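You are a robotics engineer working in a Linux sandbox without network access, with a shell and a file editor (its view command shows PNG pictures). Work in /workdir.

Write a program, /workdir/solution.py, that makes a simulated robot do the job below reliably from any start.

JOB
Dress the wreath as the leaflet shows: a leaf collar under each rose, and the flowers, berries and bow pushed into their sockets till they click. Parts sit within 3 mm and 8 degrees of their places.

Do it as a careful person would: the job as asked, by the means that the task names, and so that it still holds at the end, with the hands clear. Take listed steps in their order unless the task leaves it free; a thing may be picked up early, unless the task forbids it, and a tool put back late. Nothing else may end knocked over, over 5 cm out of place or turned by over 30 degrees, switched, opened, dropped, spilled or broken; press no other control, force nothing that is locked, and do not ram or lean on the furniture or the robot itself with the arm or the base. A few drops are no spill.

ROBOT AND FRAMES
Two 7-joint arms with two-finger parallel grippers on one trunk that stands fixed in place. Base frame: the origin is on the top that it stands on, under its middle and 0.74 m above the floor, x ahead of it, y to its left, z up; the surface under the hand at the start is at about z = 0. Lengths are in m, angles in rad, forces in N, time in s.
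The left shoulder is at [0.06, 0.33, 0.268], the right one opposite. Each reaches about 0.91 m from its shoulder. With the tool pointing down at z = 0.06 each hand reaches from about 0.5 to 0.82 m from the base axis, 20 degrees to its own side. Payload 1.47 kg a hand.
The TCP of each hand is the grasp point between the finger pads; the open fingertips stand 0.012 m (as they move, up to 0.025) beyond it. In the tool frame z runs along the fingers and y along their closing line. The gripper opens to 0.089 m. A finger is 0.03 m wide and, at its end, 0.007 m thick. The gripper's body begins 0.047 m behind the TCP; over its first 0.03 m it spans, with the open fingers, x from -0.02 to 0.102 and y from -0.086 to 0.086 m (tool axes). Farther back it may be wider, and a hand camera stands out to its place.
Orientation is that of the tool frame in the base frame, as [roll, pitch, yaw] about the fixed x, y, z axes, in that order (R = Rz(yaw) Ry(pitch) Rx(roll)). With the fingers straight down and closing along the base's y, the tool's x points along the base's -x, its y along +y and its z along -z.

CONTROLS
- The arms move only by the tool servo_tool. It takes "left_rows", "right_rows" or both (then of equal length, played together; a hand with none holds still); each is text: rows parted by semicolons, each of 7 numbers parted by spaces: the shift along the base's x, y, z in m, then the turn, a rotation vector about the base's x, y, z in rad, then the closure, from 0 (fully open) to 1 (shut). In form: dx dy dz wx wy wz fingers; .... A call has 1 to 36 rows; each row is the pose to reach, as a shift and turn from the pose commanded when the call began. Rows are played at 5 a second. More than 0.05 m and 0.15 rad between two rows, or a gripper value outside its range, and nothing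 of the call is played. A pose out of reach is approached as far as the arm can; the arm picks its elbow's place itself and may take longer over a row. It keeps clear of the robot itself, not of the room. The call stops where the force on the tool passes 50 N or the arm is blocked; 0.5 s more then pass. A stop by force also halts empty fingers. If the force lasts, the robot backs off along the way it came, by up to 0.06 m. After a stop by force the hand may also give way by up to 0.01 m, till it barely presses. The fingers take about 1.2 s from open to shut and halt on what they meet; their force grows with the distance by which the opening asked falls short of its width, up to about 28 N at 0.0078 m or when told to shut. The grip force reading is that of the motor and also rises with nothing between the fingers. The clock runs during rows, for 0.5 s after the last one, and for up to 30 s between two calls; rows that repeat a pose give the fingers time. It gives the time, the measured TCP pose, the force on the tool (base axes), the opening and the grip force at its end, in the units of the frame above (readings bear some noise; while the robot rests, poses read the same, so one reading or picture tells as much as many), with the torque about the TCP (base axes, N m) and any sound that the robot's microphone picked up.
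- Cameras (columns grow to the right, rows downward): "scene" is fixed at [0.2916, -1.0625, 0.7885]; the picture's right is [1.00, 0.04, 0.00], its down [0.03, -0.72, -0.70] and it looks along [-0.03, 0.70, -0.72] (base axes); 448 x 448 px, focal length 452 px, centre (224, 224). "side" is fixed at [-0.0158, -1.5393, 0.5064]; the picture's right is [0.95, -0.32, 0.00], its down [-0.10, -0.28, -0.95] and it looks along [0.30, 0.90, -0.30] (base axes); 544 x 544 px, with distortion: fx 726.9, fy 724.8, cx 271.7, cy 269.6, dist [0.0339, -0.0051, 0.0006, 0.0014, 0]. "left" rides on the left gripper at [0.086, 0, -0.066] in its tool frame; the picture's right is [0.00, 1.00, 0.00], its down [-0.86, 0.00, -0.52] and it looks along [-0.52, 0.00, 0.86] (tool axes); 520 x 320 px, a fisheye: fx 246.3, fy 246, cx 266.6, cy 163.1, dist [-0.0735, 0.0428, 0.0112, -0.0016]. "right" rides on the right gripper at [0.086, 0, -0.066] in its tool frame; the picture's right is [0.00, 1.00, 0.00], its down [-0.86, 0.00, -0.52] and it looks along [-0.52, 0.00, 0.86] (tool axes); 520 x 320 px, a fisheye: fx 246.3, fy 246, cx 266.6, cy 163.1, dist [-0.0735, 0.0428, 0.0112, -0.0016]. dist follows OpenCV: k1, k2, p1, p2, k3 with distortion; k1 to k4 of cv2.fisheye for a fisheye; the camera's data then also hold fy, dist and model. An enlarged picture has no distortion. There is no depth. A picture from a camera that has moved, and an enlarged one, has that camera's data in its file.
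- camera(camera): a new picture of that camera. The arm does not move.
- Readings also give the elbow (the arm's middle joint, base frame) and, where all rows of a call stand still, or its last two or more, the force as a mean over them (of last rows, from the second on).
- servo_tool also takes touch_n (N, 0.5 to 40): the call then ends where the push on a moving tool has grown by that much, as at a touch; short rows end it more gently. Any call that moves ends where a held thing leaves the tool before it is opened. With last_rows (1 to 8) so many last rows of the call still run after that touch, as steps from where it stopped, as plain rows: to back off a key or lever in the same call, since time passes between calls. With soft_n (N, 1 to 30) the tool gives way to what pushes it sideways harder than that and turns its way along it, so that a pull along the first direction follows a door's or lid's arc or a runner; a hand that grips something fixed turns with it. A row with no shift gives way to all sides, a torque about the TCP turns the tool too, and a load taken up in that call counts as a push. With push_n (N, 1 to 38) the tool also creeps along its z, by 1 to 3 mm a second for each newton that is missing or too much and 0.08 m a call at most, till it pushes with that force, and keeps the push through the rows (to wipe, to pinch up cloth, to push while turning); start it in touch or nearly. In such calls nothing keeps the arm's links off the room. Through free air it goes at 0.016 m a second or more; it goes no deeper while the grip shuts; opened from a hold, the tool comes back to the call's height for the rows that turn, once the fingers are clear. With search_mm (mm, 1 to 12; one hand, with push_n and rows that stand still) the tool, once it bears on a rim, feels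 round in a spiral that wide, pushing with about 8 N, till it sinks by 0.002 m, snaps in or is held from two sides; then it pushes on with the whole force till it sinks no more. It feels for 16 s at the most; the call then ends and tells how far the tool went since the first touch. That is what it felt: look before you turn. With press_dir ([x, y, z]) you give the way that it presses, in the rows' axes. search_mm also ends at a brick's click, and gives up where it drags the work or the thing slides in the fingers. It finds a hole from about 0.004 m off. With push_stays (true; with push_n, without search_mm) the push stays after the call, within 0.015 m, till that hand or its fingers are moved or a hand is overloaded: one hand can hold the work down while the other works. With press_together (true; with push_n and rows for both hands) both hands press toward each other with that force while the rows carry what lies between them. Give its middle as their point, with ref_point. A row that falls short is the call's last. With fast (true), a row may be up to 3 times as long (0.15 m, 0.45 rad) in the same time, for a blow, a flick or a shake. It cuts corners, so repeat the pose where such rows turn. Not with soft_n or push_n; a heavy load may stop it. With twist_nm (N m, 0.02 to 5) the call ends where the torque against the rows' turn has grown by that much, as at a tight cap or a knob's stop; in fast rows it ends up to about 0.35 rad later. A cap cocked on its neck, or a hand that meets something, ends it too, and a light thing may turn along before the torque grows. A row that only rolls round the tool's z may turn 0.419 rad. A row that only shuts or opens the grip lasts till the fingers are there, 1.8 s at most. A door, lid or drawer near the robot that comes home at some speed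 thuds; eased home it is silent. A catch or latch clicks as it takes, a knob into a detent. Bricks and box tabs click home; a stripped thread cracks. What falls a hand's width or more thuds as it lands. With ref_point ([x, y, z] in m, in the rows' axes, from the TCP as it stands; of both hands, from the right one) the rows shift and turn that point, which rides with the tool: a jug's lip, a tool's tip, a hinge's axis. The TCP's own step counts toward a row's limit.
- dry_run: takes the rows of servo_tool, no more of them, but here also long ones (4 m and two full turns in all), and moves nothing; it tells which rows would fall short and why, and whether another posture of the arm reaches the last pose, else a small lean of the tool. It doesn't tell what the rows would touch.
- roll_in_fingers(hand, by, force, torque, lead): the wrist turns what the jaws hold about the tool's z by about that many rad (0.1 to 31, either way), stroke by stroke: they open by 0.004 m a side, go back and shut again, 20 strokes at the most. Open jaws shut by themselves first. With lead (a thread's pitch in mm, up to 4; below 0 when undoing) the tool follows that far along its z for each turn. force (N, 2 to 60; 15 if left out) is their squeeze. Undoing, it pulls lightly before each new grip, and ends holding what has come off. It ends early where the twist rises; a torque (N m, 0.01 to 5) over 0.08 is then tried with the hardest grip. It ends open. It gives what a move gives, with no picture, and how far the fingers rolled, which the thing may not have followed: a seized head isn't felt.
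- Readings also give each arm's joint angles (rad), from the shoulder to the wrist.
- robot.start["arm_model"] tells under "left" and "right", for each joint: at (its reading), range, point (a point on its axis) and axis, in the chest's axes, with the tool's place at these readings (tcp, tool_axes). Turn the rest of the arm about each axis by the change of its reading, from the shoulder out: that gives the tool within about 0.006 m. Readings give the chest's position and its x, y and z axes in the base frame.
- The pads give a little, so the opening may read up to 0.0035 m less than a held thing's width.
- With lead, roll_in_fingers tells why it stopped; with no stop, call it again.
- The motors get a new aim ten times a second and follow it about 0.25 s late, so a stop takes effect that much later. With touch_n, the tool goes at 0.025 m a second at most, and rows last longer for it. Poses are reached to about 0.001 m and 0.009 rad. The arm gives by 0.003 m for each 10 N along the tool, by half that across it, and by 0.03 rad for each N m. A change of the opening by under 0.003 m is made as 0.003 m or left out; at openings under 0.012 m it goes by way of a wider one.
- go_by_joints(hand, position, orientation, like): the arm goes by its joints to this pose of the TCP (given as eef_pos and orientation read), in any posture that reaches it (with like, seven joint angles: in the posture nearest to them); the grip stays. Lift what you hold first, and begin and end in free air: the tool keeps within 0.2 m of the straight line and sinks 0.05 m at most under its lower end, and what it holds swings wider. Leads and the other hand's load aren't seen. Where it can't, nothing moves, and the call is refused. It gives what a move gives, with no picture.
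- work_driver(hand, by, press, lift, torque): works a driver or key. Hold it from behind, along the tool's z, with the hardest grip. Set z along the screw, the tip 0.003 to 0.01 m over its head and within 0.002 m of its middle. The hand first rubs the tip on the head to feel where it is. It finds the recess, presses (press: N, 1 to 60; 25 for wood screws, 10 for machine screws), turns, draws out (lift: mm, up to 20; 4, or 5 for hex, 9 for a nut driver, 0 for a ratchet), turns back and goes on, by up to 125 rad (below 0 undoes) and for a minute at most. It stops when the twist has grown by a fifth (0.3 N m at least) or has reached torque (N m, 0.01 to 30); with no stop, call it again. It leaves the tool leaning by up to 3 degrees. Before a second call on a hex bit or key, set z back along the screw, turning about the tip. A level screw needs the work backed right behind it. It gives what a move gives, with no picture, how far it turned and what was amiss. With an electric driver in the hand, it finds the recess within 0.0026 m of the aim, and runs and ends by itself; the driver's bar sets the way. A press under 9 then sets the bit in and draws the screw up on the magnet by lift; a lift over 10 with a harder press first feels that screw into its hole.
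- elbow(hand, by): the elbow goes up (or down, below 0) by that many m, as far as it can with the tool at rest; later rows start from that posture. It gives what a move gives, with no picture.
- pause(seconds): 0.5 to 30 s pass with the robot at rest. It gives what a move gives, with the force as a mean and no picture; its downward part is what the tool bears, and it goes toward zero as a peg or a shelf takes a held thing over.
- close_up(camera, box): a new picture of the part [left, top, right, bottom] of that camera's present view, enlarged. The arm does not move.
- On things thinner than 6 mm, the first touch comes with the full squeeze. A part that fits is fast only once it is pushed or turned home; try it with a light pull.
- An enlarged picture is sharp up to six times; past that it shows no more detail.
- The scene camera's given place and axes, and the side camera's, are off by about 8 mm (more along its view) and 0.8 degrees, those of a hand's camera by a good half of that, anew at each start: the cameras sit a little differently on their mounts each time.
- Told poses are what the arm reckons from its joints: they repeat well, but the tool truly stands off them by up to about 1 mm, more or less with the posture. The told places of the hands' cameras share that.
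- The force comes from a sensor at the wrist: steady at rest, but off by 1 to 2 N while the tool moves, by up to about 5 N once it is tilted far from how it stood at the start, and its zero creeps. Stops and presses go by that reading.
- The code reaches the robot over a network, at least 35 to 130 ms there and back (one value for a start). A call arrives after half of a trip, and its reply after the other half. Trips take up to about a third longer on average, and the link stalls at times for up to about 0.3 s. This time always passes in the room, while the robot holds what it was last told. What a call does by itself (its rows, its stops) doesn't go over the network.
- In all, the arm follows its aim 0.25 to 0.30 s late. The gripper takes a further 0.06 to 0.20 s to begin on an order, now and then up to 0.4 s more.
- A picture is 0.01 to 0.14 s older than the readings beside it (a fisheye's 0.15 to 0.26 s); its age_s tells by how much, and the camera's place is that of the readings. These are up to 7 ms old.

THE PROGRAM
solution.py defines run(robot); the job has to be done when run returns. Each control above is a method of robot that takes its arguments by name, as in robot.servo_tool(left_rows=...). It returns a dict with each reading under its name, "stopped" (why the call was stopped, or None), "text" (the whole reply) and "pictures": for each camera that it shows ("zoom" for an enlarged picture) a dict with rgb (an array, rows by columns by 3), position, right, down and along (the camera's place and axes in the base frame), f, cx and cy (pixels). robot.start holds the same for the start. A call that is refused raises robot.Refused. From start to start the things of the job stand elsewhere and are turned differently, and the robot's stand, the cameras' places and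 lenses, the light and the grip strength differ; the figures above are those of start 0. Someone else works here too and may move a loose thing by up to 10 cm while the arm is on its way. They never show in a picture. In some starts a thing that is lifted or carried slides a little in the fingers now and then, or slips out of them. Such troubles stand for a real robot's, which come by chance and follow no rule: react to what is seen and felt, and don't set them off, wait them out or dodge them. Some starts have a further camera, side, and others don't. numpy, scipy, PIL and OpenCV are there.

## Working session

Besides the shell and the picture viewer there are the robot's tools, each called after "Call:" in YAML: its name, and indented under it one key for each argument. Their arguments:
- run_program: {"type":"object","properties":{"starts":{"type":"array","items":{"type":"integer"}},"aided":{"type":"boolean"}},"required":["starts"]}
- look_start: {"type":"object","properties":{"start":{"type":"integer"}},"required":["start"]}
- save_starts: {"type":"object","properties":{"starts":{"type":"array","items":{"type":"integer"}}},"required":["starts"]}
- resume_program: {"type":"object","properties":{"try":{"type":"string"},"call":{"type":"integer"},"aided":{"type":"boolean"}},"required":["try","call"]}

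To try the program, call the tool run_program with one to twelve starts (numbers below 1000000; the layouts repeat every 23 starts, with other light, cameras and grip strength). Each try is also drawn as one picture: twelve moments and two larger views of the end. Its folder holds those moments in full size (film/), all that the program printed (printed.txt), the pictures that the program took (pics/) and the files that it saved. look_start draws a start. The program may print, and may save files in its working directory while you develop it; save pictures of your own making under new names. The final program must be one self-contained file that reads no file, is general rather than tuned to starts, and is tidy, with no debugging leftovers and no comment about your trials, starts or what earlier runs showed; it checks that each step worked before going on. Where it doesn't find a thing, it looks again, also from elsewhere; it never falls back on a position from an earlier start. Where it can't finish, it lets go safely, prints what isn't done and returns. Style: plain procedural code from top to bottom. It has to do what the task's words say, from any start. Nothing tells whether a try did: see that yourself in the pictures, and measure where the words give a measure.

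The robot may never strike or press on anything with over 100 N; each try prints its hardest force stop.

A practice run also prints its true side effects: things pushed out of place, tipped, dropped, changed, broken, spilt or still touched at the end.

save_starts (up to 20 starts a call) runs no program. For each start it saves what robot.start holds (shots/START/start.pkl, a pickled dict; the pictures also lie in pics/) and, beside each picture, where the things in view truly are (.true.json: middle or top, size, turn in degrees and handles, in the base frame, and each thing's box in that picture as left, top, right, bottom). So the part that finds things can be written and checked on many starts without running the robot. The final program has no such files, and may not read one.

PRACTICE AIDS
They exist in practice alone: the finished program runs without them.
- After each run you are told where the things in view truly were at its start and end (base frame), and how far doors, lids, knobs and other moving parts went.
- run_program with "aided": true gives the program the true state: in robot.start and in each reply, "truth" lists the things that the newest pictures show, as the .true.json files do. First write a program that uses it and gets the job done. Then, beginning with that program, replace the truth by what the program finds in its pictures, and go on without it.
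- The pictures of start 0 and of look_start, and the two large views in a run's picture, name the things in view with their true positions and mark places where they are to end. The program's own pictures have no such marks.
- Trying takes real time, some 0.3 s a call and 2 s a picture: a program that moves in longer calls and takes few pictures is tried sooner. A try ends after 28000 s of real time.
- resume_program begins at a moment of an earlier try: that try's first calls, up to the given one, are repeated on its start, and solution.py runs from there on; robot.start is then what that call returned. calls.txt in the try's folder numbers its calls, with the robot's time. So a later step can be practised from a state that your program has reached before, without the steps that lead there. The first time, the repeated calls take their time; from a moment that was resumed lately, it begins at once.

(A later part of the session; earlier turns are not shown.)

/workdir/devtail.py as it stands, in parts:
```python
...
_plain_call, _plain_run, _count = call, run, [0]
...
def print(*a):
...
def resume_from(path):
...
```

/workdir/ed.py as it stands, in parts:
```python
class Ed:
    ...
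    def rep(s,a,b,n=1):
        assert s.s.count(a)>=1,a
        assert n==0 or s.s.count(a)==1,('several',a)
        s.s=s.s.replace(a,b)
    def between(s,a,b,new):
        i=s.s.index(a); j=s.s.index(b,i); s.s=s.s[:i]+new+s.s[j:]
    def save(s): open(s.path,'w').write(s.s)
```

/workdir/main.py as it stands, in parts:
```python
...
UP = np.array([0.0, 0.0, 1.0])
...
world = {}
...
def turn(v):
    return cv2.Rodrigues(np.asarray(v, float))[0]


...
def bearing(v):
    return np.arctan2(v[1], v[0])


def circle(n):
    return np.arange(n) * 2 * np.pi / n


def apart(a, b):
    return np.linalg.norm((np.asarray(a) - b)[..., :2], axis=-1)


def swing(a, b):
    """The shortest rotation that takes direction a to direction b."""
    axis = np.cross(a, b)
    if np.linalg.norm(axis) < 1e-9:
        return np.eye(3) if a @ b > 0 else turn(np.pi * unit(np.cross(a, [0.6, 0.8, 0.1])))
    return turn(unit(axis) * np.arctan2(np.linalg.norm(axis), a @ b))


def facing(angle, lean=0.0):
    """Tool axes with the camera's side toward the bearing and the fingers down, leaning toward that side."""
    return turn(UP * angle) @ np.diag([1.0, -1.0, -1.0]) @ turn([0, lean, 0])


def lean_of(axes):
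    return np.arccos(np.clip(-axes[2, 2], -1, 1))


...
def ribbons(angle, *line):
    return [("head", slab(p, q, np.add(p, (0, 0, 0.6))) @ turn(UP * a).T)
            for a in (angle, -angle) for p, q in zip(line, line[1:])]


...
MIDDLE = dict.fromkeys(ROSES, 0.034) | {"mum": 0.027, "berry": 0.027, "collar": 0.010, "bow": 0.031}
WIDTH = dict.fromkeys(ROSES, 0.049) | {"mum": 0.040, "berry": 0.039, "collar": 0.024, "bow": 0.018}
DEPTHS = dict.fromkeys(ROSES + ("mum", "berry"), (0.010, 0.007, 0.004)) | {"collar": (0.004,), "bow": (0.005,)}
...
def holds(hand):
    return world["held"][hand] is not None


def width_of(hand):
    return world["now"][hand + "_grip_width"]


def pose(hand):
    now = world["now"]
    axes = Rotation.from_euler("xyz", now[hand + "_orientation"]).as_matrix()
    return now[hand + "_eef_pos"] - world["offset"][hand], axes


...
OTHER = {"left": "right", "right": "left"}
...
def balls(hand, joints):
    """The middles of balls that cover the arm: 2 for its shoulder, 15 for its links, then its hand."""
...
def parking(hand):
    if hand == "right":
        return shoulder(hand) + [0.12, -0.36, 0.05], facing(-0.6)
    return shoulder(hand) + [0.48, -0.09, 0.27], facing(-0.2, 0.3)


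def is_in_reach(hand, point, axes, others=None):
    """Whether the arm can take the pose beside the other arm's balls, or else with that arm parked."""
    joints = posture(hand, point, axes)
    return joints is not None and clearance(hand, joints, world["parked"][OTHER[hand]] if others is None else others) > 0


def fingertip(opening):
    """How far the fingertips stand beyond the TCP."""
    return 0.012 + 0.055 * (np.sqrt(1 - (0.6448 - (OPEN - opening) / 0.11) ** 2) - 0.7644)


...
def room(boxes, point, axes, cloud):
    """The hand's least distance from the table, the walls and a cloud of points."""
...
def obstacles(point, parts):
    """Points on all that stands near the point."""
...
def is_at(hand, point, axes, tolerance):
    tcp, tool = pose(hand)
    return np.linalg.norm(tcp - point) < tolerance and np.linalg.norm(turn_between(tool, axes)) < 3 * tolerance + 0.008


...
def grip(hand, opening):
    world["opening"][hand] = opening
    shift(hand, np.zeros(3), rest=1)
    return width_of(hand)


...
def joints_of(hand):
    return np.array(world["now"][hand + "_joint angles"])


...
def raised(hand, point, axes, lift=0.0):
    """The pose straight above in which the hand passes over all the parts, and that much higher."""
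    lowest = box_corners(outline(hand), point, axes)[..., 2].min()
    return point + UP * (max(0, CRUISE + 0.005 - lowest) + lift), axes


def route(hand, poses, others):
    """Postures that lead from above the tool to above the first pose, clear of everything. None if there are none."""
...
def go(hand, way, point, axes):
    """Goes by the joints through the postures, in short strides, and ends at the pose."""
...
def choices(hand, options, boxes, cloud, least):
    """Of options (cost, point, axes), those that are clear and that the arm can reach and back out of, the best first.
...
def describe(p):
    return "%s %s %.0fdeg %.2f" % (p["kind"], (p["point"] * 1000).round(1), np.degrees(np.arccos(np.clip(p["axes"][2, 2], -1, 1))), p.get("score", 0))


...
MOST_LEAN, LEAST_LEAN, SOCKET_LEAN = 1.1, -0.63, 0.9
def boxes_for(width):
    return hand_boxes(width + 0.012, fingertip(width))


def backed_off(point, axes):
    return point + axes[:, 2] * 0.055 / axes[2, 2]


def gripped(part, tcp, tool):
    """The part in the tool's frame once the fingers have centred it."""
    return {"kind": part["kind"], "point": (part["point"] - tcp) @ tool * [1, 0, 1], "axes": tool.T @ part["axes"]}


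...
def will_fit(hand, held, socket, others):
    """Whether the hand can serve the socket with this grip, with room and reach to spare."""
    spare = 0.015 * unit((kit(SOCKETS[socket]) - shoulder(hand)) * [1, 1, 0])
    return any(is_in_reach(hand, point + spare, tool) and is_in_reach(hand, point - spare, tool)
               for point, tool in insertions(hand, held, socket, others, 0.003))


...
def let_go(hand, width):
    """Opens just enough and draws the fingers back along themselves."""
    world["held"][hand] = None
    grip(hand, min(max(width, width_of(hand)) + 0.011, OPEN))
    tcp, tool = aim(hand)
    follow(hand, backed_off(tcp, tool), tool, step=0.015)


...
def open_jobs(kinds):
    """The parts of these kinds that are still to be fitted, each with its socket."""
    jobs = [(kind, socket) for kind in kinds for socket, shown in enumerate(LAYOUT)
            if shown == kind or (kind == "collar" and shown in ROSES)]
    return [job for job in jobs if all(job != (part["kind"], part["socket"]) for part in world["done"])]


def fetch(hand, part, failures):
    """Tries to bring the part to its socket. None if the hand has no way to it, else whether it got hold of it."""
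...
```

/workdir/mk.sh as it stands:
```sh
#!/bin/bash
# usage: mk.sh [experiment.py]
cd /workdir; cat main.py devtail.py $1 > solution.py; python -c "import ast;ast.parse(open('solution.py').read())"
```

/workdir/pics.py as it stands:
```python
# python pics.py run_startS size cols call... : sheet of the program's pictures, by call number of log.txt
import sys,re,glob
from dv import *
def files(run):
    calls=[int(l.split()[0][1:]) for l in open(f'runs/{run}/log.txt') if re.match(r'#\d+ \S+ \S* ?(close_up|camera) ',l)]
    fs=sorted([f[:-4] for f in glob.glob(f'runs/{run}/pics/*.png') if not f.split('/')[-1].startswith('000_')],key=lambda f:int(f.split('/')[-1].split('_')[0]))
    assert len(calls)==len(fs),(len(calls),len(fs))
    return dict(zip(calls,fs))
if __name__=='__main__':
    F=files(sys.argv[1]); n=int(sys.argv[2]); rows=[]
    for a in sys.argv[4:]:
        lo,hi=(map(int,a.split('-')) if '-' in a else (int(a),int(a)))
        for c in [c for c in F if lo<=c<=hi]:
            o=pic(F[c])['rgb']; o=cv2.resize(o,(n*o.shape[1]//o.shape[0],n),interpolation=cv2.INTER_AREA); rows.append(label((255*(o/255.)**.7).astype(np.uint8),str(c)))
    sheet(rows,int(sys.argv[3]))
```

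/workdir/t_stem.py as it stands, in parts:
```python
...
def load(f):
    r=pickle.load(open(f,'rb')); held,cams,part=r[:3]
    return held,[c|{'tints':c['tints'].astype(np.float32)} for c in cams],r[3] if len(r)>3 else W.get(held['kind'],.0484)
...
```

```bash
cd /workdir && cp main.py old_main5.py && cat > e1.py <<'E'
from ed import Ed
e=Ed()
e.between('def grasps(hand, part, socket, others):','def let_go(hand, width):','''def effort(tool, askew, serves):
    """The cost of a grip. Those that serve the socket cost least, then those that let the hand right the part most."""
    cost = abs(askew) if serves else 2 + 2 * max(0.1 * abs(askew), askew - MOST_LEAN, LEAST_LEAN - askew)
    return cost + 0.5 * lean_of(tool) + 0.5 * max(0, lean_of(tool) - 0.5) + 0.7 * abs(tool[2, 1])


def grasps(hand, part, socket, others):
    """Ways to grip a part's head, or a collar's hub, across its axis."""
    kind, axes, options, serves = part["kind"], part["axes"], [], {}
    if kind != "bow":
        axes = swing(UP, axes[:, 2]) @ turn(UP * (bearing(axes[:, 2]) + np.pi / 2))
    for spin in circle(2 if kind == "bow" else 24):
        for askew in (0, 0.2, -0.2) if kind == "collar" else circle(36) - np.pi:
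            tool, key = axes @ facing(spin + np.pi / 2, askew), (askew, spin * (kind == "bow"))
            if lean_of(tool) > MOST_LEAN:
                continue
            depths = np.array(DEPTHS[kind]) - {"collar": 0.015, "bow": 0.009}.get(kind, 0) * abs(np.sin(askew))
            points = [part["point"] - (fingertip(WIDTH[kind]) - depth) * tool[:, 2] for depth in depths]
            if key not in serves:
                serves[key] = will_fit(hand, gripped(part, points[0], tool), socket, others)
            cost = effort(tool, askew, serves[key])
            for rank, point in enumerate(points):
                for side in (0,) if kind == "bow" else (0, 0.006, -0.006):
                    options.append((cost + 0.15 * rank + 30 * abs(side), point + side * tool[:, 0], tool))
    return options


def stem_grasps(part):
    """Ways to take an upturned bow by its stem, with a corner of the fingers and short of its ribbons."""
    stem, options = part["point"] + (0.005 - MIDDLE["bow"]) * part["axes"][:, 2], []
    for spin, askew in itertools.product(circle(24), circle(36) - np.pi):
        tool = part["axes"] @ facing(spin, askew)
        across, _, along = part["axes"][:, 2] @ tool
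        if lean_of(tool) < MOST_LEAN and along > -0.01:
            inset = 0.009 / (abs(across) + along)
            corner = np.sign(across) * (0.015 - inset), 0, fingertip(STEM_WIDTH) - inset
            options.append((effort(tool, askew, False), stem - tool @ corner, tool))
    return options


''')
e.rep('''    width, others = WIDTH[part["kind"]], [other for other in world["parts"] if other is not part]
    least = 0.0015 - 0.001 * failures
    ways = choices(hand, grasps(hand, part, socket, others), boxes_for(width), obstacles(part["point"], others), least)
''','''    others = [other for other in world["parts"] if other is not part]
    if part["kind"] == "bow" and part["axes"][2, 2] < 0.5:
        width, options = STEM_WIDTH, stem_grasps(part)
    else:
        width, options = WIDTH[part["kind"]], grasps(hand, part, socket, others)
    ways = choices(hand, options, boxes_for(width), obstacles(part["point"], others), 0.0015 - 0.001 * failures)
''')
e.rep('not 0.6 < grip(hand, 0.0) / width < 1.2:','not 0.6 * width - 0.002 < grip(hand, 0.0) < 1.2 * width + 0.001:')
e.rep('''    held, boxes, stands = world["held"][hand], boxes_for(width_of(hand)), []
''','''    held, stands = world["held"][hand], []
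    boxes = boxes_for(WIDTH[held["kind"]])
''')
e.rep('''STEM = [("stem", lathe''','''STEM_WIDTH = 0.005
STEM = [("stem", lathe''')
e.rep('''    if load and not holds(hand):
        return False
    way = route(hand, poses, balls(other, joints_of(other)))
    if way is None and not is_at(other, *parking(other), 0.02) and route(hand, poses, world["parked"][other]):
        if go(other, route(other, [parking(other)], balls(hand, joints_of(hand))), *parking(other)):
            way = route(hand, poses, balls(other, joints_of(other)))
    if not go(hand, way, *raised(hand, point, axes)) or (load and not holds(hand)):
        return False
''','''    while world["held"][hand] is load and not go(hand, poses):
        if world["held"][hand] is not load or is_at(other, *parking(other), 0.02):
            return False
        if not (route(hand, poses, world["parked"][other]) and go(other, [parking(other)])):
            return False
    if world["held"][hand] is not load:
        return False
''')
e.rep('''def go(hand, way, point, axes):
    """Goes by the joints through the postures, in short strides, and ends at the pose."""
    if way is None:
        return False
''','''def go(hand, poses):
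    """Goes by the joints, in short strides, to above the first of the poses."""
    way = route(hand, poses, balls(OTHER[hand], joints_of(OTHER[hand])))
    if way is None:
        return False
    point, axes = raised(hand, *poses[0])
''')
e.save()
E
python e1.py; cat ed.py; sed -n '/^def travel/,/^def choices/p' main.py; ls runs/034_start36/ck_10*
```

```text
class Ed:
    def __init__(s,path='main.py'): s.path=path; s.s=open(path).read()
    def rep(s,a,b,n=1):
        assert s.s.count(a)>=1,a
        assert n==0 or s.s.count(a)==1,('several',a)
        s.s=s.s.replace(a,b)
    def between(s,a,b,new):
        i=s.s.index(a); j=s.s.index(b,i); s.s=s.s[:i]+new+s.s[j:]
    def save(s): open(s.path,'w').write(s.s)
def travel(hand, point, axes, then=()):
    """Takes the tool to the pose, if that and the poses to follow are in reach. The other arm makes way."""
    other, load, poses = OTHER[hand], world["held"][hand], [(point, axes), *then]
    if not is_at(hand, *raised(hand, *aim(hand)), 0.006):
        follow(hand, *raised(hand, *aim(hand)))
    while world["held"][hand] is load and not go(hand, poses):
        if world["held"][hand] is not load or is_at(other, *parking(other), 0.02):
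            return False
        if not (route(hand, poses, world["parked"][other]) and go(other, [parking(other)])):
            return False
    if world["held"][hand] is not load:
        return False
    drop = raised(hand, point, axes)[0][2] - point[2]
    if drop > 0 or then:
        if "every row is in reach" not in call("dry_run", **{hand + "_rows": rows_text(hand, poses)})["text"]:
            return False
    if drop > 0.02:
        follow(hand, point, axes, step=0.005, rest=1, touch_n=6)
    elif not is_at(hand, point, axes, 0.002):
        follow(hand, point, axes, step=0.015, rest=1)
    return is_at(hand, point, axes, 0.004) and world["held"][hand] is load


def go(hand, poses):
    """Goes by the joints, in short strides, to above the first of the poses."""
    way = route(hand, poses, balls(OTHER[hand], joints_of(OTHER[hand])))
    if way is None:
        return False
    point, axes = raised(hand, *poses[0])
    stops = [joints for a, b in zip(way, way[1:]) for joints in np.linspace(a, b, int(np.max(abs(b - a) / STRIDES)) + 2)[1:]]
    for joints in stops:
        tcp, tool = (point, axes) if joints is stops[-1] else chain(hand, joints)[:2]
        try:
            reply = call("go_by_joints", hand=hand, position=(tcp + world["offset"][hand]).tolist(),
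                         orientation=Rotation.from_matrix(tool).as_euler("xyz").tolist(), like=joints.tolist())
        except world["robot"].Refused as e:
            print("   refused", hand, tcp.round(3), joints.round(2), e)
            return False
        world["aim"][hand] = tcp, tool
        if reply["stopped"]:
            return False
    return True


def choices(hand, options, boxes, cloud, least):
runs/034_start36/ck_1007.pkl
runs/034_start36/ck_101.pkl
runs/034_start36/ck_1011.pkl
runs/034_start36/ck_1020.pkl
runs/034_start36/ck_1024.pkl
runs/034_start36/ck_1045.pkl
runs/034_start36/ck_1066.pkl
runs/034_start36/ck_1090.pkl
```

```bash
cd /workdir && cat > e1.py <<'E'
from ed import Ed
e=Ed()
e.between('''    while world["held"][hand] is load and not go(hand, poses):''','''    drop = raised(''','''    has_come = world["held"][hand] is load and go(hand, poses)
    if not has_come and world["held"][hand] is load and not is_at(other, *parking(other), 0.02):
        has_come = route(hand, poses, world["parked"][other]) and go(other, [parking(other)]) and go(hand, poses)
    if not has_come or world["held"][hand] is not load:
        return False
''')
e.save()
E
python e1.py; cat > x.py <<'E'


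run = resume_from('034_start36/ck_1020.pkl')
E
./mk.sh x.py; python - <<'E'
import pickle
w=pickle.load(open('/workdir/runs/034_start36/ck_1020.pkl','rb'))
print([(p['kind'],p['point'].round(2)) for p in w['parts']],[(p['kind'],p['socket']) for p in w['done']])
E
grep -n "^ *10[12][0-9]" runs/034_start36/calls.txt | head -20 | cut -c1-150; grep "^#102[0-2]" runs/034_start36/log.txt | cut -c1-150
```

```text
[('bow', array([ 0.48, -0.4 ,  0.03])), ('berry', array([ 0.26, -0.4 ,  0.03])), ('berry', array([0.48, 0.13, 0.03])), ('cream', array([ 0.08, -0.01,  0.03]))] [('collar', 6), ('cream', 6), ('collar', 4), ('pink', 4), ('collar', 10), ('pink', 10), ('collar', 2), ('purple', 2), ('collar', 12), ('purple', 12), ('collar', 8), ('cream', 8), ('berry', 3), ('mum', 1), ('mum', 5), ('mum', 9), ('mum', 13)]
1010:1010 1471.7 s pause
1011:1011 1471.7 s close_up
1012:1012 1474.2 s go_by_joints
1013:1013 1475.2 s pause
1014:1014 1475.3 s close_up
1015:1015 1478.2 s go_by_joints
1016:1016 1479.2 s pause
1017:1017 1479.3 s close_up
1018:1018 1482.5 s go_by_joints
1019:1019 1483.5 s pause
1020:1020 1483.6 s close_up
1021:1021 1489.2 s go_by_joints
1022:1022 1493.0 s go_by_joints
1023:1023 1494.1 s pause
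1024:1024 1494.1 s close_up
1025:1025 1496.3 s go_by_joints
1026:1026 1497.4 s pause
1027:1027 1497.4 s close_up
1028:1028 1500.4 s go_by_joints
1029:1029 1501.4 s pause
#1020 1483.5 dress>fetch>look>look>views_of>snap close_up {'camera': 'right', 'box': [131, 48, 403, 320]}
#1021 1489.2 dress>fetch>sight>travel>go go_by_joints {'hand': 'right', 'position': [0.359, -0.301, 0.171], 'orientation': [3.139, -0.002, 0.124], 'li
#1022 1493.0 dress>fetch>sight>travel>go go_by_joints {'hand': 'right', 'position': [0.27, -0.24, 0.162], 'orientation': [3.142, 0.0, 3.142], 'like': 
```

Call:
resume_program:
  try: "034_start36"
  call: 1020
  aided: true

```text
start 36: the program ran to its end; ended at 2359 s after 521 calls; force stops 0; side effects: none; picture: runs/037_start36/film.png
truly, at the start (base frame, m): leaf collar middle [0.194, 0.05, 0.016], turned -26.0 degrees; leaf collar middle [0.15, 0.18, 0.015], turned 8.0 degrees; leaf collar middle [0.33, 0.04, 0.016], turned -56.0 degrees; leaf collar middle [0.33, 0.152, 0.016], turned -39.0 degrees; leaf collar middle [0.44, 0.04, 0.016], turned -22.0 degrees; leaf collar middle [0.491, 0.181, 0.016], turned -42.0 degrees; yellow mum middle [0.19, -0.07, 0.031], turned -90.0 degrees; purple rose middle [0.305, -0.54, 0.032], turned -82.0 degrees; berry pick middle [0.338, -0.601, 0.03], turned -47.0 degrees; pink rose middle [0.508, -0.574, 0.023], turned -119.0 degrees; yellow mum middle [0.47, -0.07, 0.031], turned -90.0 degrees; cream rose middle [0.509, -0.708, 0.023], turned 138.0 degrees; berry pick middle [0.224, -0.69, 0.031], turned 27.0 degrees; cream rose middle [0.38, -0.57, 0.034], turned -91.0 degrees; yellow mum middle [0.195, -0.618, 0.029], turned 116.0 degrees; pink rose middle [0.415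, -0.458, 0.032], turned 145.0 degrees
truly, at the end (base frame, m): leaf collar middle [0.451, -0.294, 0.036], turned -19.0 degrees; leaf collar middle [0.45, -0.186, 0.036], turned 75.0 degrees; leaf collar middle [0.263, -0.35, 0.036], turned -45.0 degrees; leaf collar middle [0.263, -0.129, 0.036], turned -39.0 degrees; leaf collar middle [0.37, -0.365, 0.036], turned -10.0 degrees; leaf collar middle [0.369, -0.116, 0.036], turned -43.0 degrees; yellow mum middle [0.224, -0.312, 0.051], turned -127.0 degrees; purple rose middle [0.263, -0.35, 0.054], turned -103.0 degrees; berry pick middle [0.462, -0.24, 0.053], turned -58.0 degrees; pink rose middle [0.369, -0.115, 0.054], turned -147.0 degrees; yellow mum middle [0.418, -0.338, 0.051], turned -134.0 degrees; cream rose middle [0.45, -0.186, 0.054], turned 30.0 degrees; berry pick middle [0.315, -0.369, 0.053], turned -40.0 degrees; cream rose middle [0.45, -0.294, 0.054], turned -153.0 degrees; yellow mum middle [0.223, -0.168, 0.051], turned 142.0 degrees; pink rose middle [0.37, -0.364, 0.054], turned 94.0 degrees
#1506 left over [('berry', 11)]
```

```bash
cd /workdir; cut -c1-230 runs/037_start36/out.txt
```

```text
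#1020 bow [ 481.7 -395.2   27.8] 147deg 1.60 0
#1024    sight 0 [ 1.2 -0.7  0. ]
#1033    look right ['bow [ 481.7 -395.2   27.8] 146deg 1.62']
#1036    grasp lean 46 askew 100 room 8.5
#1039    check -0.2 [0. 0. 0.]
#1039 bow [ 481.7 -395.2   27.8] 146deg 1.62 1
#1044    sight 0 [ 2. -1.  0.]
#1054    look right ['bow [ 481.4 -395.1   27.6] 147deg 1.61']
#1057    grasp lean 47 askew 100 room 8.0
#1059    reached [0.1 0.5 0.1]
#1060    width 0.0032 [0.5, 0.3, 0.3]
#1068    laid down, lean 46, tilt 54, height 2.3
#1070 bow [330.3  30.5  29.6] 0deg 1.00 0
#1075    sight 0 [ 1.8 -0.7  0. ]
#1085    look right ['bow [351.9  -5.7  31.1] 46deg 0.92']
#1085 bow [351.9  -5.7  31.1] 46deg 0.92 0
#1089    sight 0 [ 2.  -0.9  0. ]
#1099    look right ['bow [351.7  -5.6  31.6] 46deg 1.22']
#1102    grasp lean 46 askew 0 room 3.4
#1105    check 1.77 [ 0.2 -0.5  0. ]
#1106    reached [-0.2 -0.5  0.3]
#1107    width 0.0136 [1.7, -0.1, 0.9]
#1114    laid down, lean 0, tilt 0, height -0.6
#1116 bow [330.3  30.5  29.6] 0deg 1.00 1
#1121    sight 0 [ 1.7 -0.5  0. ]
#1131    look right ['bow [318.   37.   38.7] 22deg 1.43']
#1135    grasp lean 36 askew 30 room 14.2
#1137    reached [ 0.2 -0.5  0.2]
#1138    width 0.0132 [1.0, 0.4, -0.2]
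#1158    measured bow moved [-0.6  0.5  0.7] turned [1. 1. 2.] contrast [0.8  0.69 0.51] aside [0.75 1.  ]
#1162    socket 0 lean 29
#1163    probe 4 height 0.8 False
#1164    probe 11 height -1.0 True
#1166 bow in socket 0 at 1718 s
#1166 berry [484.1 132.9  34.4] 131deg 0.63 0
#1170    sight 7 [ 2.1 -0.7  0. ]
#1181    look right ['berry [493.5 133.5  25.5] 134deg 1.44']
#1184    grasp lean 34 askew 100 room 8.2
#1187    check 0.85 [-1.3  0.   0. ]
#1188    reached [ 0.2 -0.5  0.3]
#1189    width 0.0376 [0.7, 0.7, -0.1]
#1196    laid down, lean 63, tilt 37, height -2.0
#1198 berry [330.3  30.5  29.6] 0deg 1.00 0
#1204    sight 7 [ 2.3 -0.3  0. ]
#1213    look right ['berry [333.   22.6  27.6] 49deg 1.03']
#1216    grasp lean 9 askew 40 room 9.2
#1219    check 0.9 [0.5 0.3 0. ]
#1220    reached [-0.2 -0.6 -0.1]
#1221    width 0.038 [1.2, 0.2, 0.0]
#1232    measured berry moved [-0.8 -0.2  2.4] turned [-1. -4. -1.] contrast [0.55 0.64 0.75] aside [1.   1.25]
#1237    socket 7 lean 44
#1238    probe 4 height 7.6 False
#1239    probe 11 height -1.3 True
#1241 berry in socket 7 at 1843 s
#1241 berry [ 257.9 -400.4   26. ] 135deg 0.38 0
#1245    sight 11 [ 1.7 -0.7  0. ]
#1255    look right ['berry [ 258.1 -401.2   25.2] 134deg 0.84']
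#1267    look left ['berry [ 257.8 -401.5   24.6] 134deg 0.70']
#1267 berry [ 257.8 -401.5   24.6] 134deg 0.70 1
#1274    sight 11 [ 1.8 -0.5  0. ]
#1284    look right ['berry [ 257.8 -401.4   24.8] 134deg 0.99']
#1296    refused left [ 0.27  -0.271  0.263] [ 1.23  0.61  0.    1.09 -0.    1.44 -2.63] it found no way there; nothing moved
#1296    look left ['berry [ 257.7 -401.9   24. ] 133deg 0.49']
#1296 berry [ 257.7 -401.9   24. ] 133deg 0.49 2
#1303    sight 11 [ 1.8 -0.4  0. ]
#1313    look right ['berry [ 257.6 -401.5   25.6] 134deg 1.16']
#1326    look left ['berry [ 257.9 -401.6   24.5] 133deg 0.74']
#1326 berry [ 257.9 -401.6   24.5] 133deg 0.74 3
#1333    sight 11 [ 2.  -0.4  0. ]
#1343    look right ['berry [ 257.6 -401.5   25.2] 133deg 0.97']
#1356    look left ['berry [ 257.8 -402.9   23.9] 128deg 0.61']
#1385    survey 9 [('berry', 0.26, -0.41)]
#1414    survey 9 [('berry', 0.26, -0.41)]
#1443    survey 9 [('berry', 0.26, -0.41)]
#1473    survey 9 [('berry', 0.26, -0.41)]
#1502    survey 9 [('berry', 0.26, -0.41)]
#1506 left over [('berry', 11)]
```

```bash
cd /workdir && cat > t_38.py <<'E'
import pickle, numpy as np, itertools, sys, time
from main import *
import main
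world.update(pickle.load(open('runs/'+sys.argv[1],'rb')))
part=[p for p in world['parts'] if p['kind']==sys.argv[2]][0]
print(describe(part), part['axes'][:,2].round(2))
others=[p for p in world['parts'] if p is not part]
for hand in ('right','left'):
    opts=grasps(hand,part,11,others); cloud=obstacles(part['point'],others); b=boxes_for(WIDTH[part['kind']])
    rs=sorted([(room(b,p,t,cloud),i) for i,(c,p,t) in enumerate(opts)],reverse=True)[:400]
    n=0
    for r,i in rs:
        c,point,axes=opts[i]
        ok=is_in_reach(hand,point,axes),is_in_reach(hand,backed_off(point,axes),axes)
        if n<6 or all(ok):
            print(hand,round(r*1000,1),point.round(3),'lean %.0f toward %.0f'%(np.degrees(lean_of(axes)),np.degrees(bearing(axes[:,2]))),'cam %.0f'%np.degrees(bearing(axes[:,0])),ok,all(ok) and route(hand,[(backed_off(point,axes),axes),(point,axes)],world['parked'][OTHER[hand]]) is not None)
            n+=1
        if n>14: break
E
ls runs/037_start36/ck_13*; python t_38.py 037_start36/ck_1343.pkl berry; sed -i 's/assert len(calls)==len(fs),(len(calls),len(fs))/fs=fs[-len(calls):]/' pics.py; python pics.py 037_start36 330 3 1334-1356
```

```text
runs/037_start36/ck_1303.pkl
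runs/037_start36/ck_1313.pkl
runs/037_start36/ck_1333.pkl
runs/037_start36/ck_1343.pkl
berry [ 257.6 -401.5   25.2] 133deg 0.97 [ 0.34 -0.65 -0.68]
right 0.2 [ 0.251 -0.407  0.044] lean 22 toward -2 cam -85 (False, False) False
right 0.2 [ 0.251 -0.407  0.044] lean 22 toward -2 cam 95 (False, False) False
right 0.1 [ 0.258 -0.414  0.041] lean 55 toward 99 cam 122 (False, False) False
right -0.4 [ 0.25  -0.399  0.044] lean 23 toward 25 cam -81 (False, False) False
right -0.4 [ 0.25  -0.399  0.044] lean 23 toward 25 cam 99 (False, False) False
right -0.6 [ 0.256 -0.407  0.039] lean 12 toward -12 cam -74 (False, False) False
right -1.6 [ 0.256 -0.409  0.045] lean 36 toward 91 cam -66 (np.True_, np.True_) True
right -1.6 [ 0.258 -0.413  0.041] lean 36 toward 91 cam -66 (np.True_, np.True_) True
right -1.9 [ 0.26  -0.406  0.045] lean 13 toward 117 cam -63 (np.True_, np.True_) True
right -1.9 [ 0.262 -0.411  0.043] lean 13 toward 117 cam -63 (np.True_, np.True_) True
right -1.9 [ 0.26  -0.406  0.045] lean 13 toward 117 cam 117 (np.True_, np.True_) True
right -1.9 [ 0.262 -0.411  0.043] lean 13 toward 117 cam 117 (np.True_, np.True_) True
right -2.3 [ 0.262 -0.41   0.04 ] lean 13 toward 117 cam 117 (np.True_, np.True_) True
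right -2.3 [ 0.262 -0.41   0.04 ] lean 13 toward 117 cam -63 (np.True_, np.True_) True
right -2.4 [ 0.261 -0.408  0.044] lean 23 toward 117 cam -63 (np.True_, np.True_) True
left 0.2 [ 0.251 -0.407  0.044] lean 22 toward -2 cam -85 (False, False) False
left 0.2 [ 0.251 -0.407  0.044] lean 22 toward -2 cam 95 (False, False) False
left 0.1 [ 0.258 -0.414  0.041] lean 55 toward 99 cam 122 (False, False) False
left -0.4 [ 0.25  -0.399  0.044] lean 23 toward 25 cam -81 (False, False) False
left -0.4 [ 0.25  -0.399  0.044] lean 23 toward 25 cam 99 (False, False) False
left -0.6 [ 0.256 -0.407  0.039] lean 12 toward -12 cam -74 (False, False) False
```

View /workdir/v/m.png

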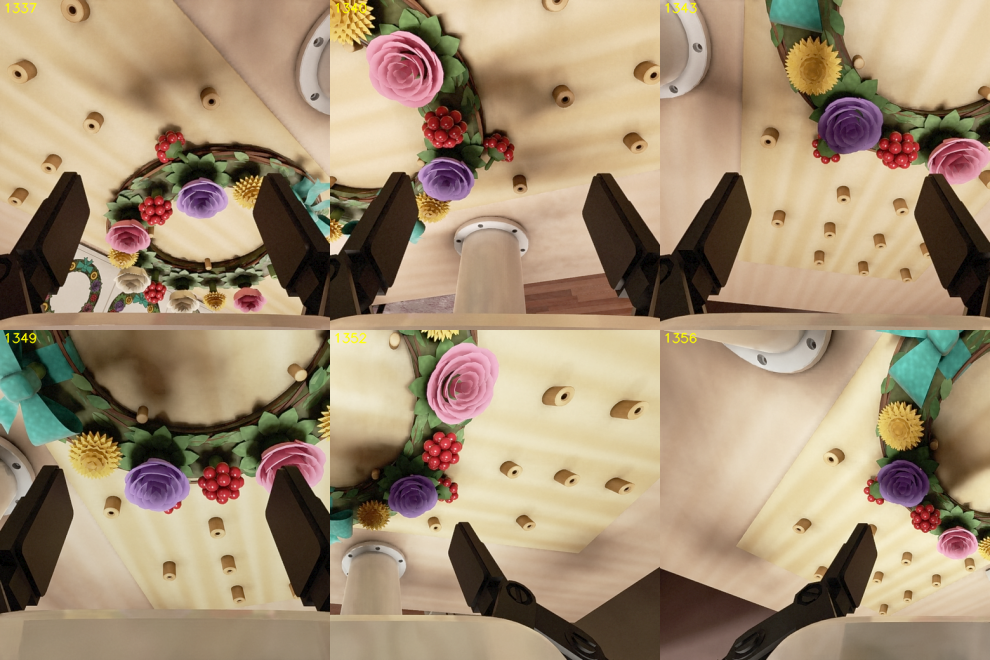

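```bash
cd /workdir && cat > e1.py <<'E'
from ed import Ed
e=Ed()
e.rep('''def stem_grasps(part):''','''def level_grasps(part):
    """Last ways to get a round head out of a tight place: the fingers close level, askew to its axis."""
    kind, options = part["kind"], []
    for angle, lean, depth in itertools.product(circle(24), np.linspace(-1, 1, 11), DEPTHS[kind]):
        tool = facing(angle, lean)
        askew = abs(tool[:, 1] @ part["axes"][:, 2])
        if askew < 0.65:
            options.append((10 + askew - 50 * depth, part["point"] - (fingertip(WIDTH[kind]) - depth) * tool[:, 2], tool))
    return options


def stem_grasps(part):''')
e.rep('''        width, options = WIDTH[part["kind"]], grasps(hand, part, socket, others)
''','''        width, options = WIDTH[part["kind"]], grasps(hand, part, socket, others)
    if part["kind"] not in ("bow", "collar"):
        options += level_grasps(part)
''')
e.save()
E
python e1.py; sed -i 's/opts=grasps(hand,part,11,others);/opts=level_grasps(part);/' t_38.py; python t_38.py 037_start36/ck_1343.pkl berry | head -15
cat > x.py <<'E'


def run(robot):
    world.update(_pickle.load(open("/workdir/runs/034_start36/ck_1020.pkl", "rb")), robot=robot)
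    world["now"].update(robot.start)
    _count[0] = 1020
    for _ in range(3):
        part = min([p for p in world["parts"] if p["kind"] == "berry"], key=lambda p: apart(p["point"], [0.26, -0.3, 0]))
        print(describe(part), fetch("right", part, 0))
        if len(open_jobs(["berry"])) < 2:
            break
E
./mk.sh x.py
```

```text
berry [ 257.6 -401.5   25.2] 133deg 0.97 [ 0.34 -0.65 -0.68]
right 5.3 [ 0.256 -0.409  0.044] lean 23 toward 75 cam -105 (np.True_, np.True_) True
right 5.3 [ 0.256 -0.409  0.044] lean 23 toward 75 cam 75 (np.True_, np.True_) True
right 5.2 [ 0.257 -0.405  0.045] lean 11 toward 75 cam -105 (False, np.True_) False
right 5.2 [ 0.257 -0.405  0.045] lean 11 toward 75 cam 75 (False, np.True_) False
right 5.2 [ 0.257 -0.405  0.042] lean 11 toward 75 cam -105 (False, np.True_) False
right 5.2 [ 0.257 -0.405  0.042] lean 11 toward 75 cam 75 (False, np.True_) False
right 4.4 [ 0.255 -0.412  0.042] lean 34 toward 75 cam -105 (np.True_, np.True_) True
right 4.4 [ 0.255 -0.412  0.042] lean 34 toward 75 cam 75 (np.True_, np.True_) True
right 3.9 [ 0.256 -0.408  0.041] lean 23 toward 75 cam -105 (np.True_, np.True_) True
right 3.9 [ 0.256 -0.408  0.041] lean 23 toward 75 cam 75 (np.True_, np.True_) True
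right 2.7 [ 0.254 -0.415  0.039] lean 46 toward 75 cam 75 (np.True_, np.True_) True
right 2.2 [ 0.252 -0.411  0.042] lean 34 toward 60 cam 60 (np.True_, np.True_) True
right 2.2 [ 0.252 -0.411  0.042] lean 34 toward 60 cam -120 (np.True_, np.True_) True
right 2.0 [ 0.255 -0.411  0.039] lean 34 toward 75 cam 75 (np.True_, np.True_) True
```

Call:
resume_program:
  try: "034_start36"
  call: 1020

```text
start 36: the program ran to its end; ended at 1617 s after 74 calls; force stops 0; side effects: none; picture: runs/038_start36/film.png
truly, at the start (base frame, m): leaf collar middle [0.194, 0.05, 0.016], turned -26.0 degrees; leaf collar middle [0.15, 0.18, 0.015], turned 8.0 degrees; leaf collar middle [0.33, 0.04, 0.016], turned -56.0 degrees; leaf collar middle [0.33, 0.152, 0.016], turned -39.0 degrees; leaf collar middle [0.44, 0.04, 0.016], turned -22.0 degrees; leaf collar middle [0.491, 0.181, 0.016], turned -42.0 degrees; yellow mum middle [0.19, -0.07, 0.031], turned -90.0 degrees; purple rose middle [0.305, -0.54, 0.032], turned -82.0 degrees; berry pick middle [0.338, -0.601, 0.03], turned -47.0 degrees; pink rose middle [0.508, -0.574, 0.023], turned -119.0 degrees; yellow mum middle [0.47, -0.07, 0.031], turned -90.0 degrees; cream rose middle [0.509, -0.708, 0.023], turned 138.0 degrees; berry pick middle [0.224, -0.69, 0.031], turned 27.0 degrees; cream rose middle [0.38, -0.57, 0.034], turned -91.0 degrees; yellow mum middle [0.195, -0.618, 0.029], turned 116.0 degrees; pink rose middle [0.415, -0.458, 0.032], turned 145.0 degrees
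truly, at the end (base frame, m): leaf collar middle [0.448, -0.294, 0.036], turned -20.0 degrees; leaf collar middle [0.449, -0.186, 0.036], turned 74.0 degrees; leaf collar middle [0.259, -0.348, 0.036], turned -45.0 degrees; leaf collar middle [0.263, -0.127, 0.036], turned -39.0 degrees; leaf collar middle [0.366, -0.364, 0.036], turned -10.0 degrees; leaf collar middle [0.369, -0.115, 0.036], turned -44.0 degrees; yellow mum middle [0.221, -0.309, 0.051], turned -128.0 degrees; purple rose middle [0.26, -0.348, 0.054], turned -104.0 degrees; berry pick middle [0.498, 0.133, 0.029], turned 19.0 degrees; pink rose middle [0.369, -0.114, 0.054], turned -148.0 degrees; yellow mum middle [0.414, -0.337, 0.051], turned -135.0 degrees; cream rose middle [0.449, -0.186, 0.054], turned 30.0 degrees; berry pick middle [0.311, -0.367, 0.053], turned -40.0 degrees; cream rose middle [0.448, -0.294, 0.054], turned -154.0 degrees; yellow mum middle [0.223, -0.165, 0.051], turned 141.0 degrees; pink rose middle [0.366, -0.363, 0.054], turned 93.0 degrees
```

```bash
cd /workdir && cut -c1-230 runs/038_start36/out.txt; ./mk.sh
```

```text
#1024    sight 7 [ 1.4 -0.3  0. ]
#1034    look right ['berry [ 257.4 -401.4   24.8] 134deg 1.17']
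#1037    grasp lean 23 askew 116 room 5.4
#1040    check 0.63 [-0.2  0.   0. ]
#1041    reached [0.  0.7 0.2]
#1042    width 0.038 [0.6, 0.3, 0.3]
#1050    laid down, lean 63, tilt 62, height -0.1
#1052 berry [ 257.9 -400.4   26. ] 135deg 0.38 True
#1058    sight 7 [ 0.3 -0.4  0. ]
#1067    look right ['berry [308.1  45.   27.4] 50deg 1.02']
#1070    grasp lean 30 askew 20 room 7.8
#1073    check 0.97 [-0.5 -0.3  0. ]
#1074    reached [0.7 0.1 0.1]
#1075    width 0.038 [1.1, 0.2, 0.1]
#1087    measured berry moved [ 0.7 -0.1  1.5] turned [-0.  2.  0.] contrast [0.71 0.72 0.68] aside [0.5 1. ]
#1090    socket 7 lean 22
#1091    probe 4 height 0.2 False
#1092    probe 11 height -1.3 True
#1094 berry in socket 7 at 1617 s
#1094 berry [330.3  30.5  29.6] 0deg 1.00 True
```

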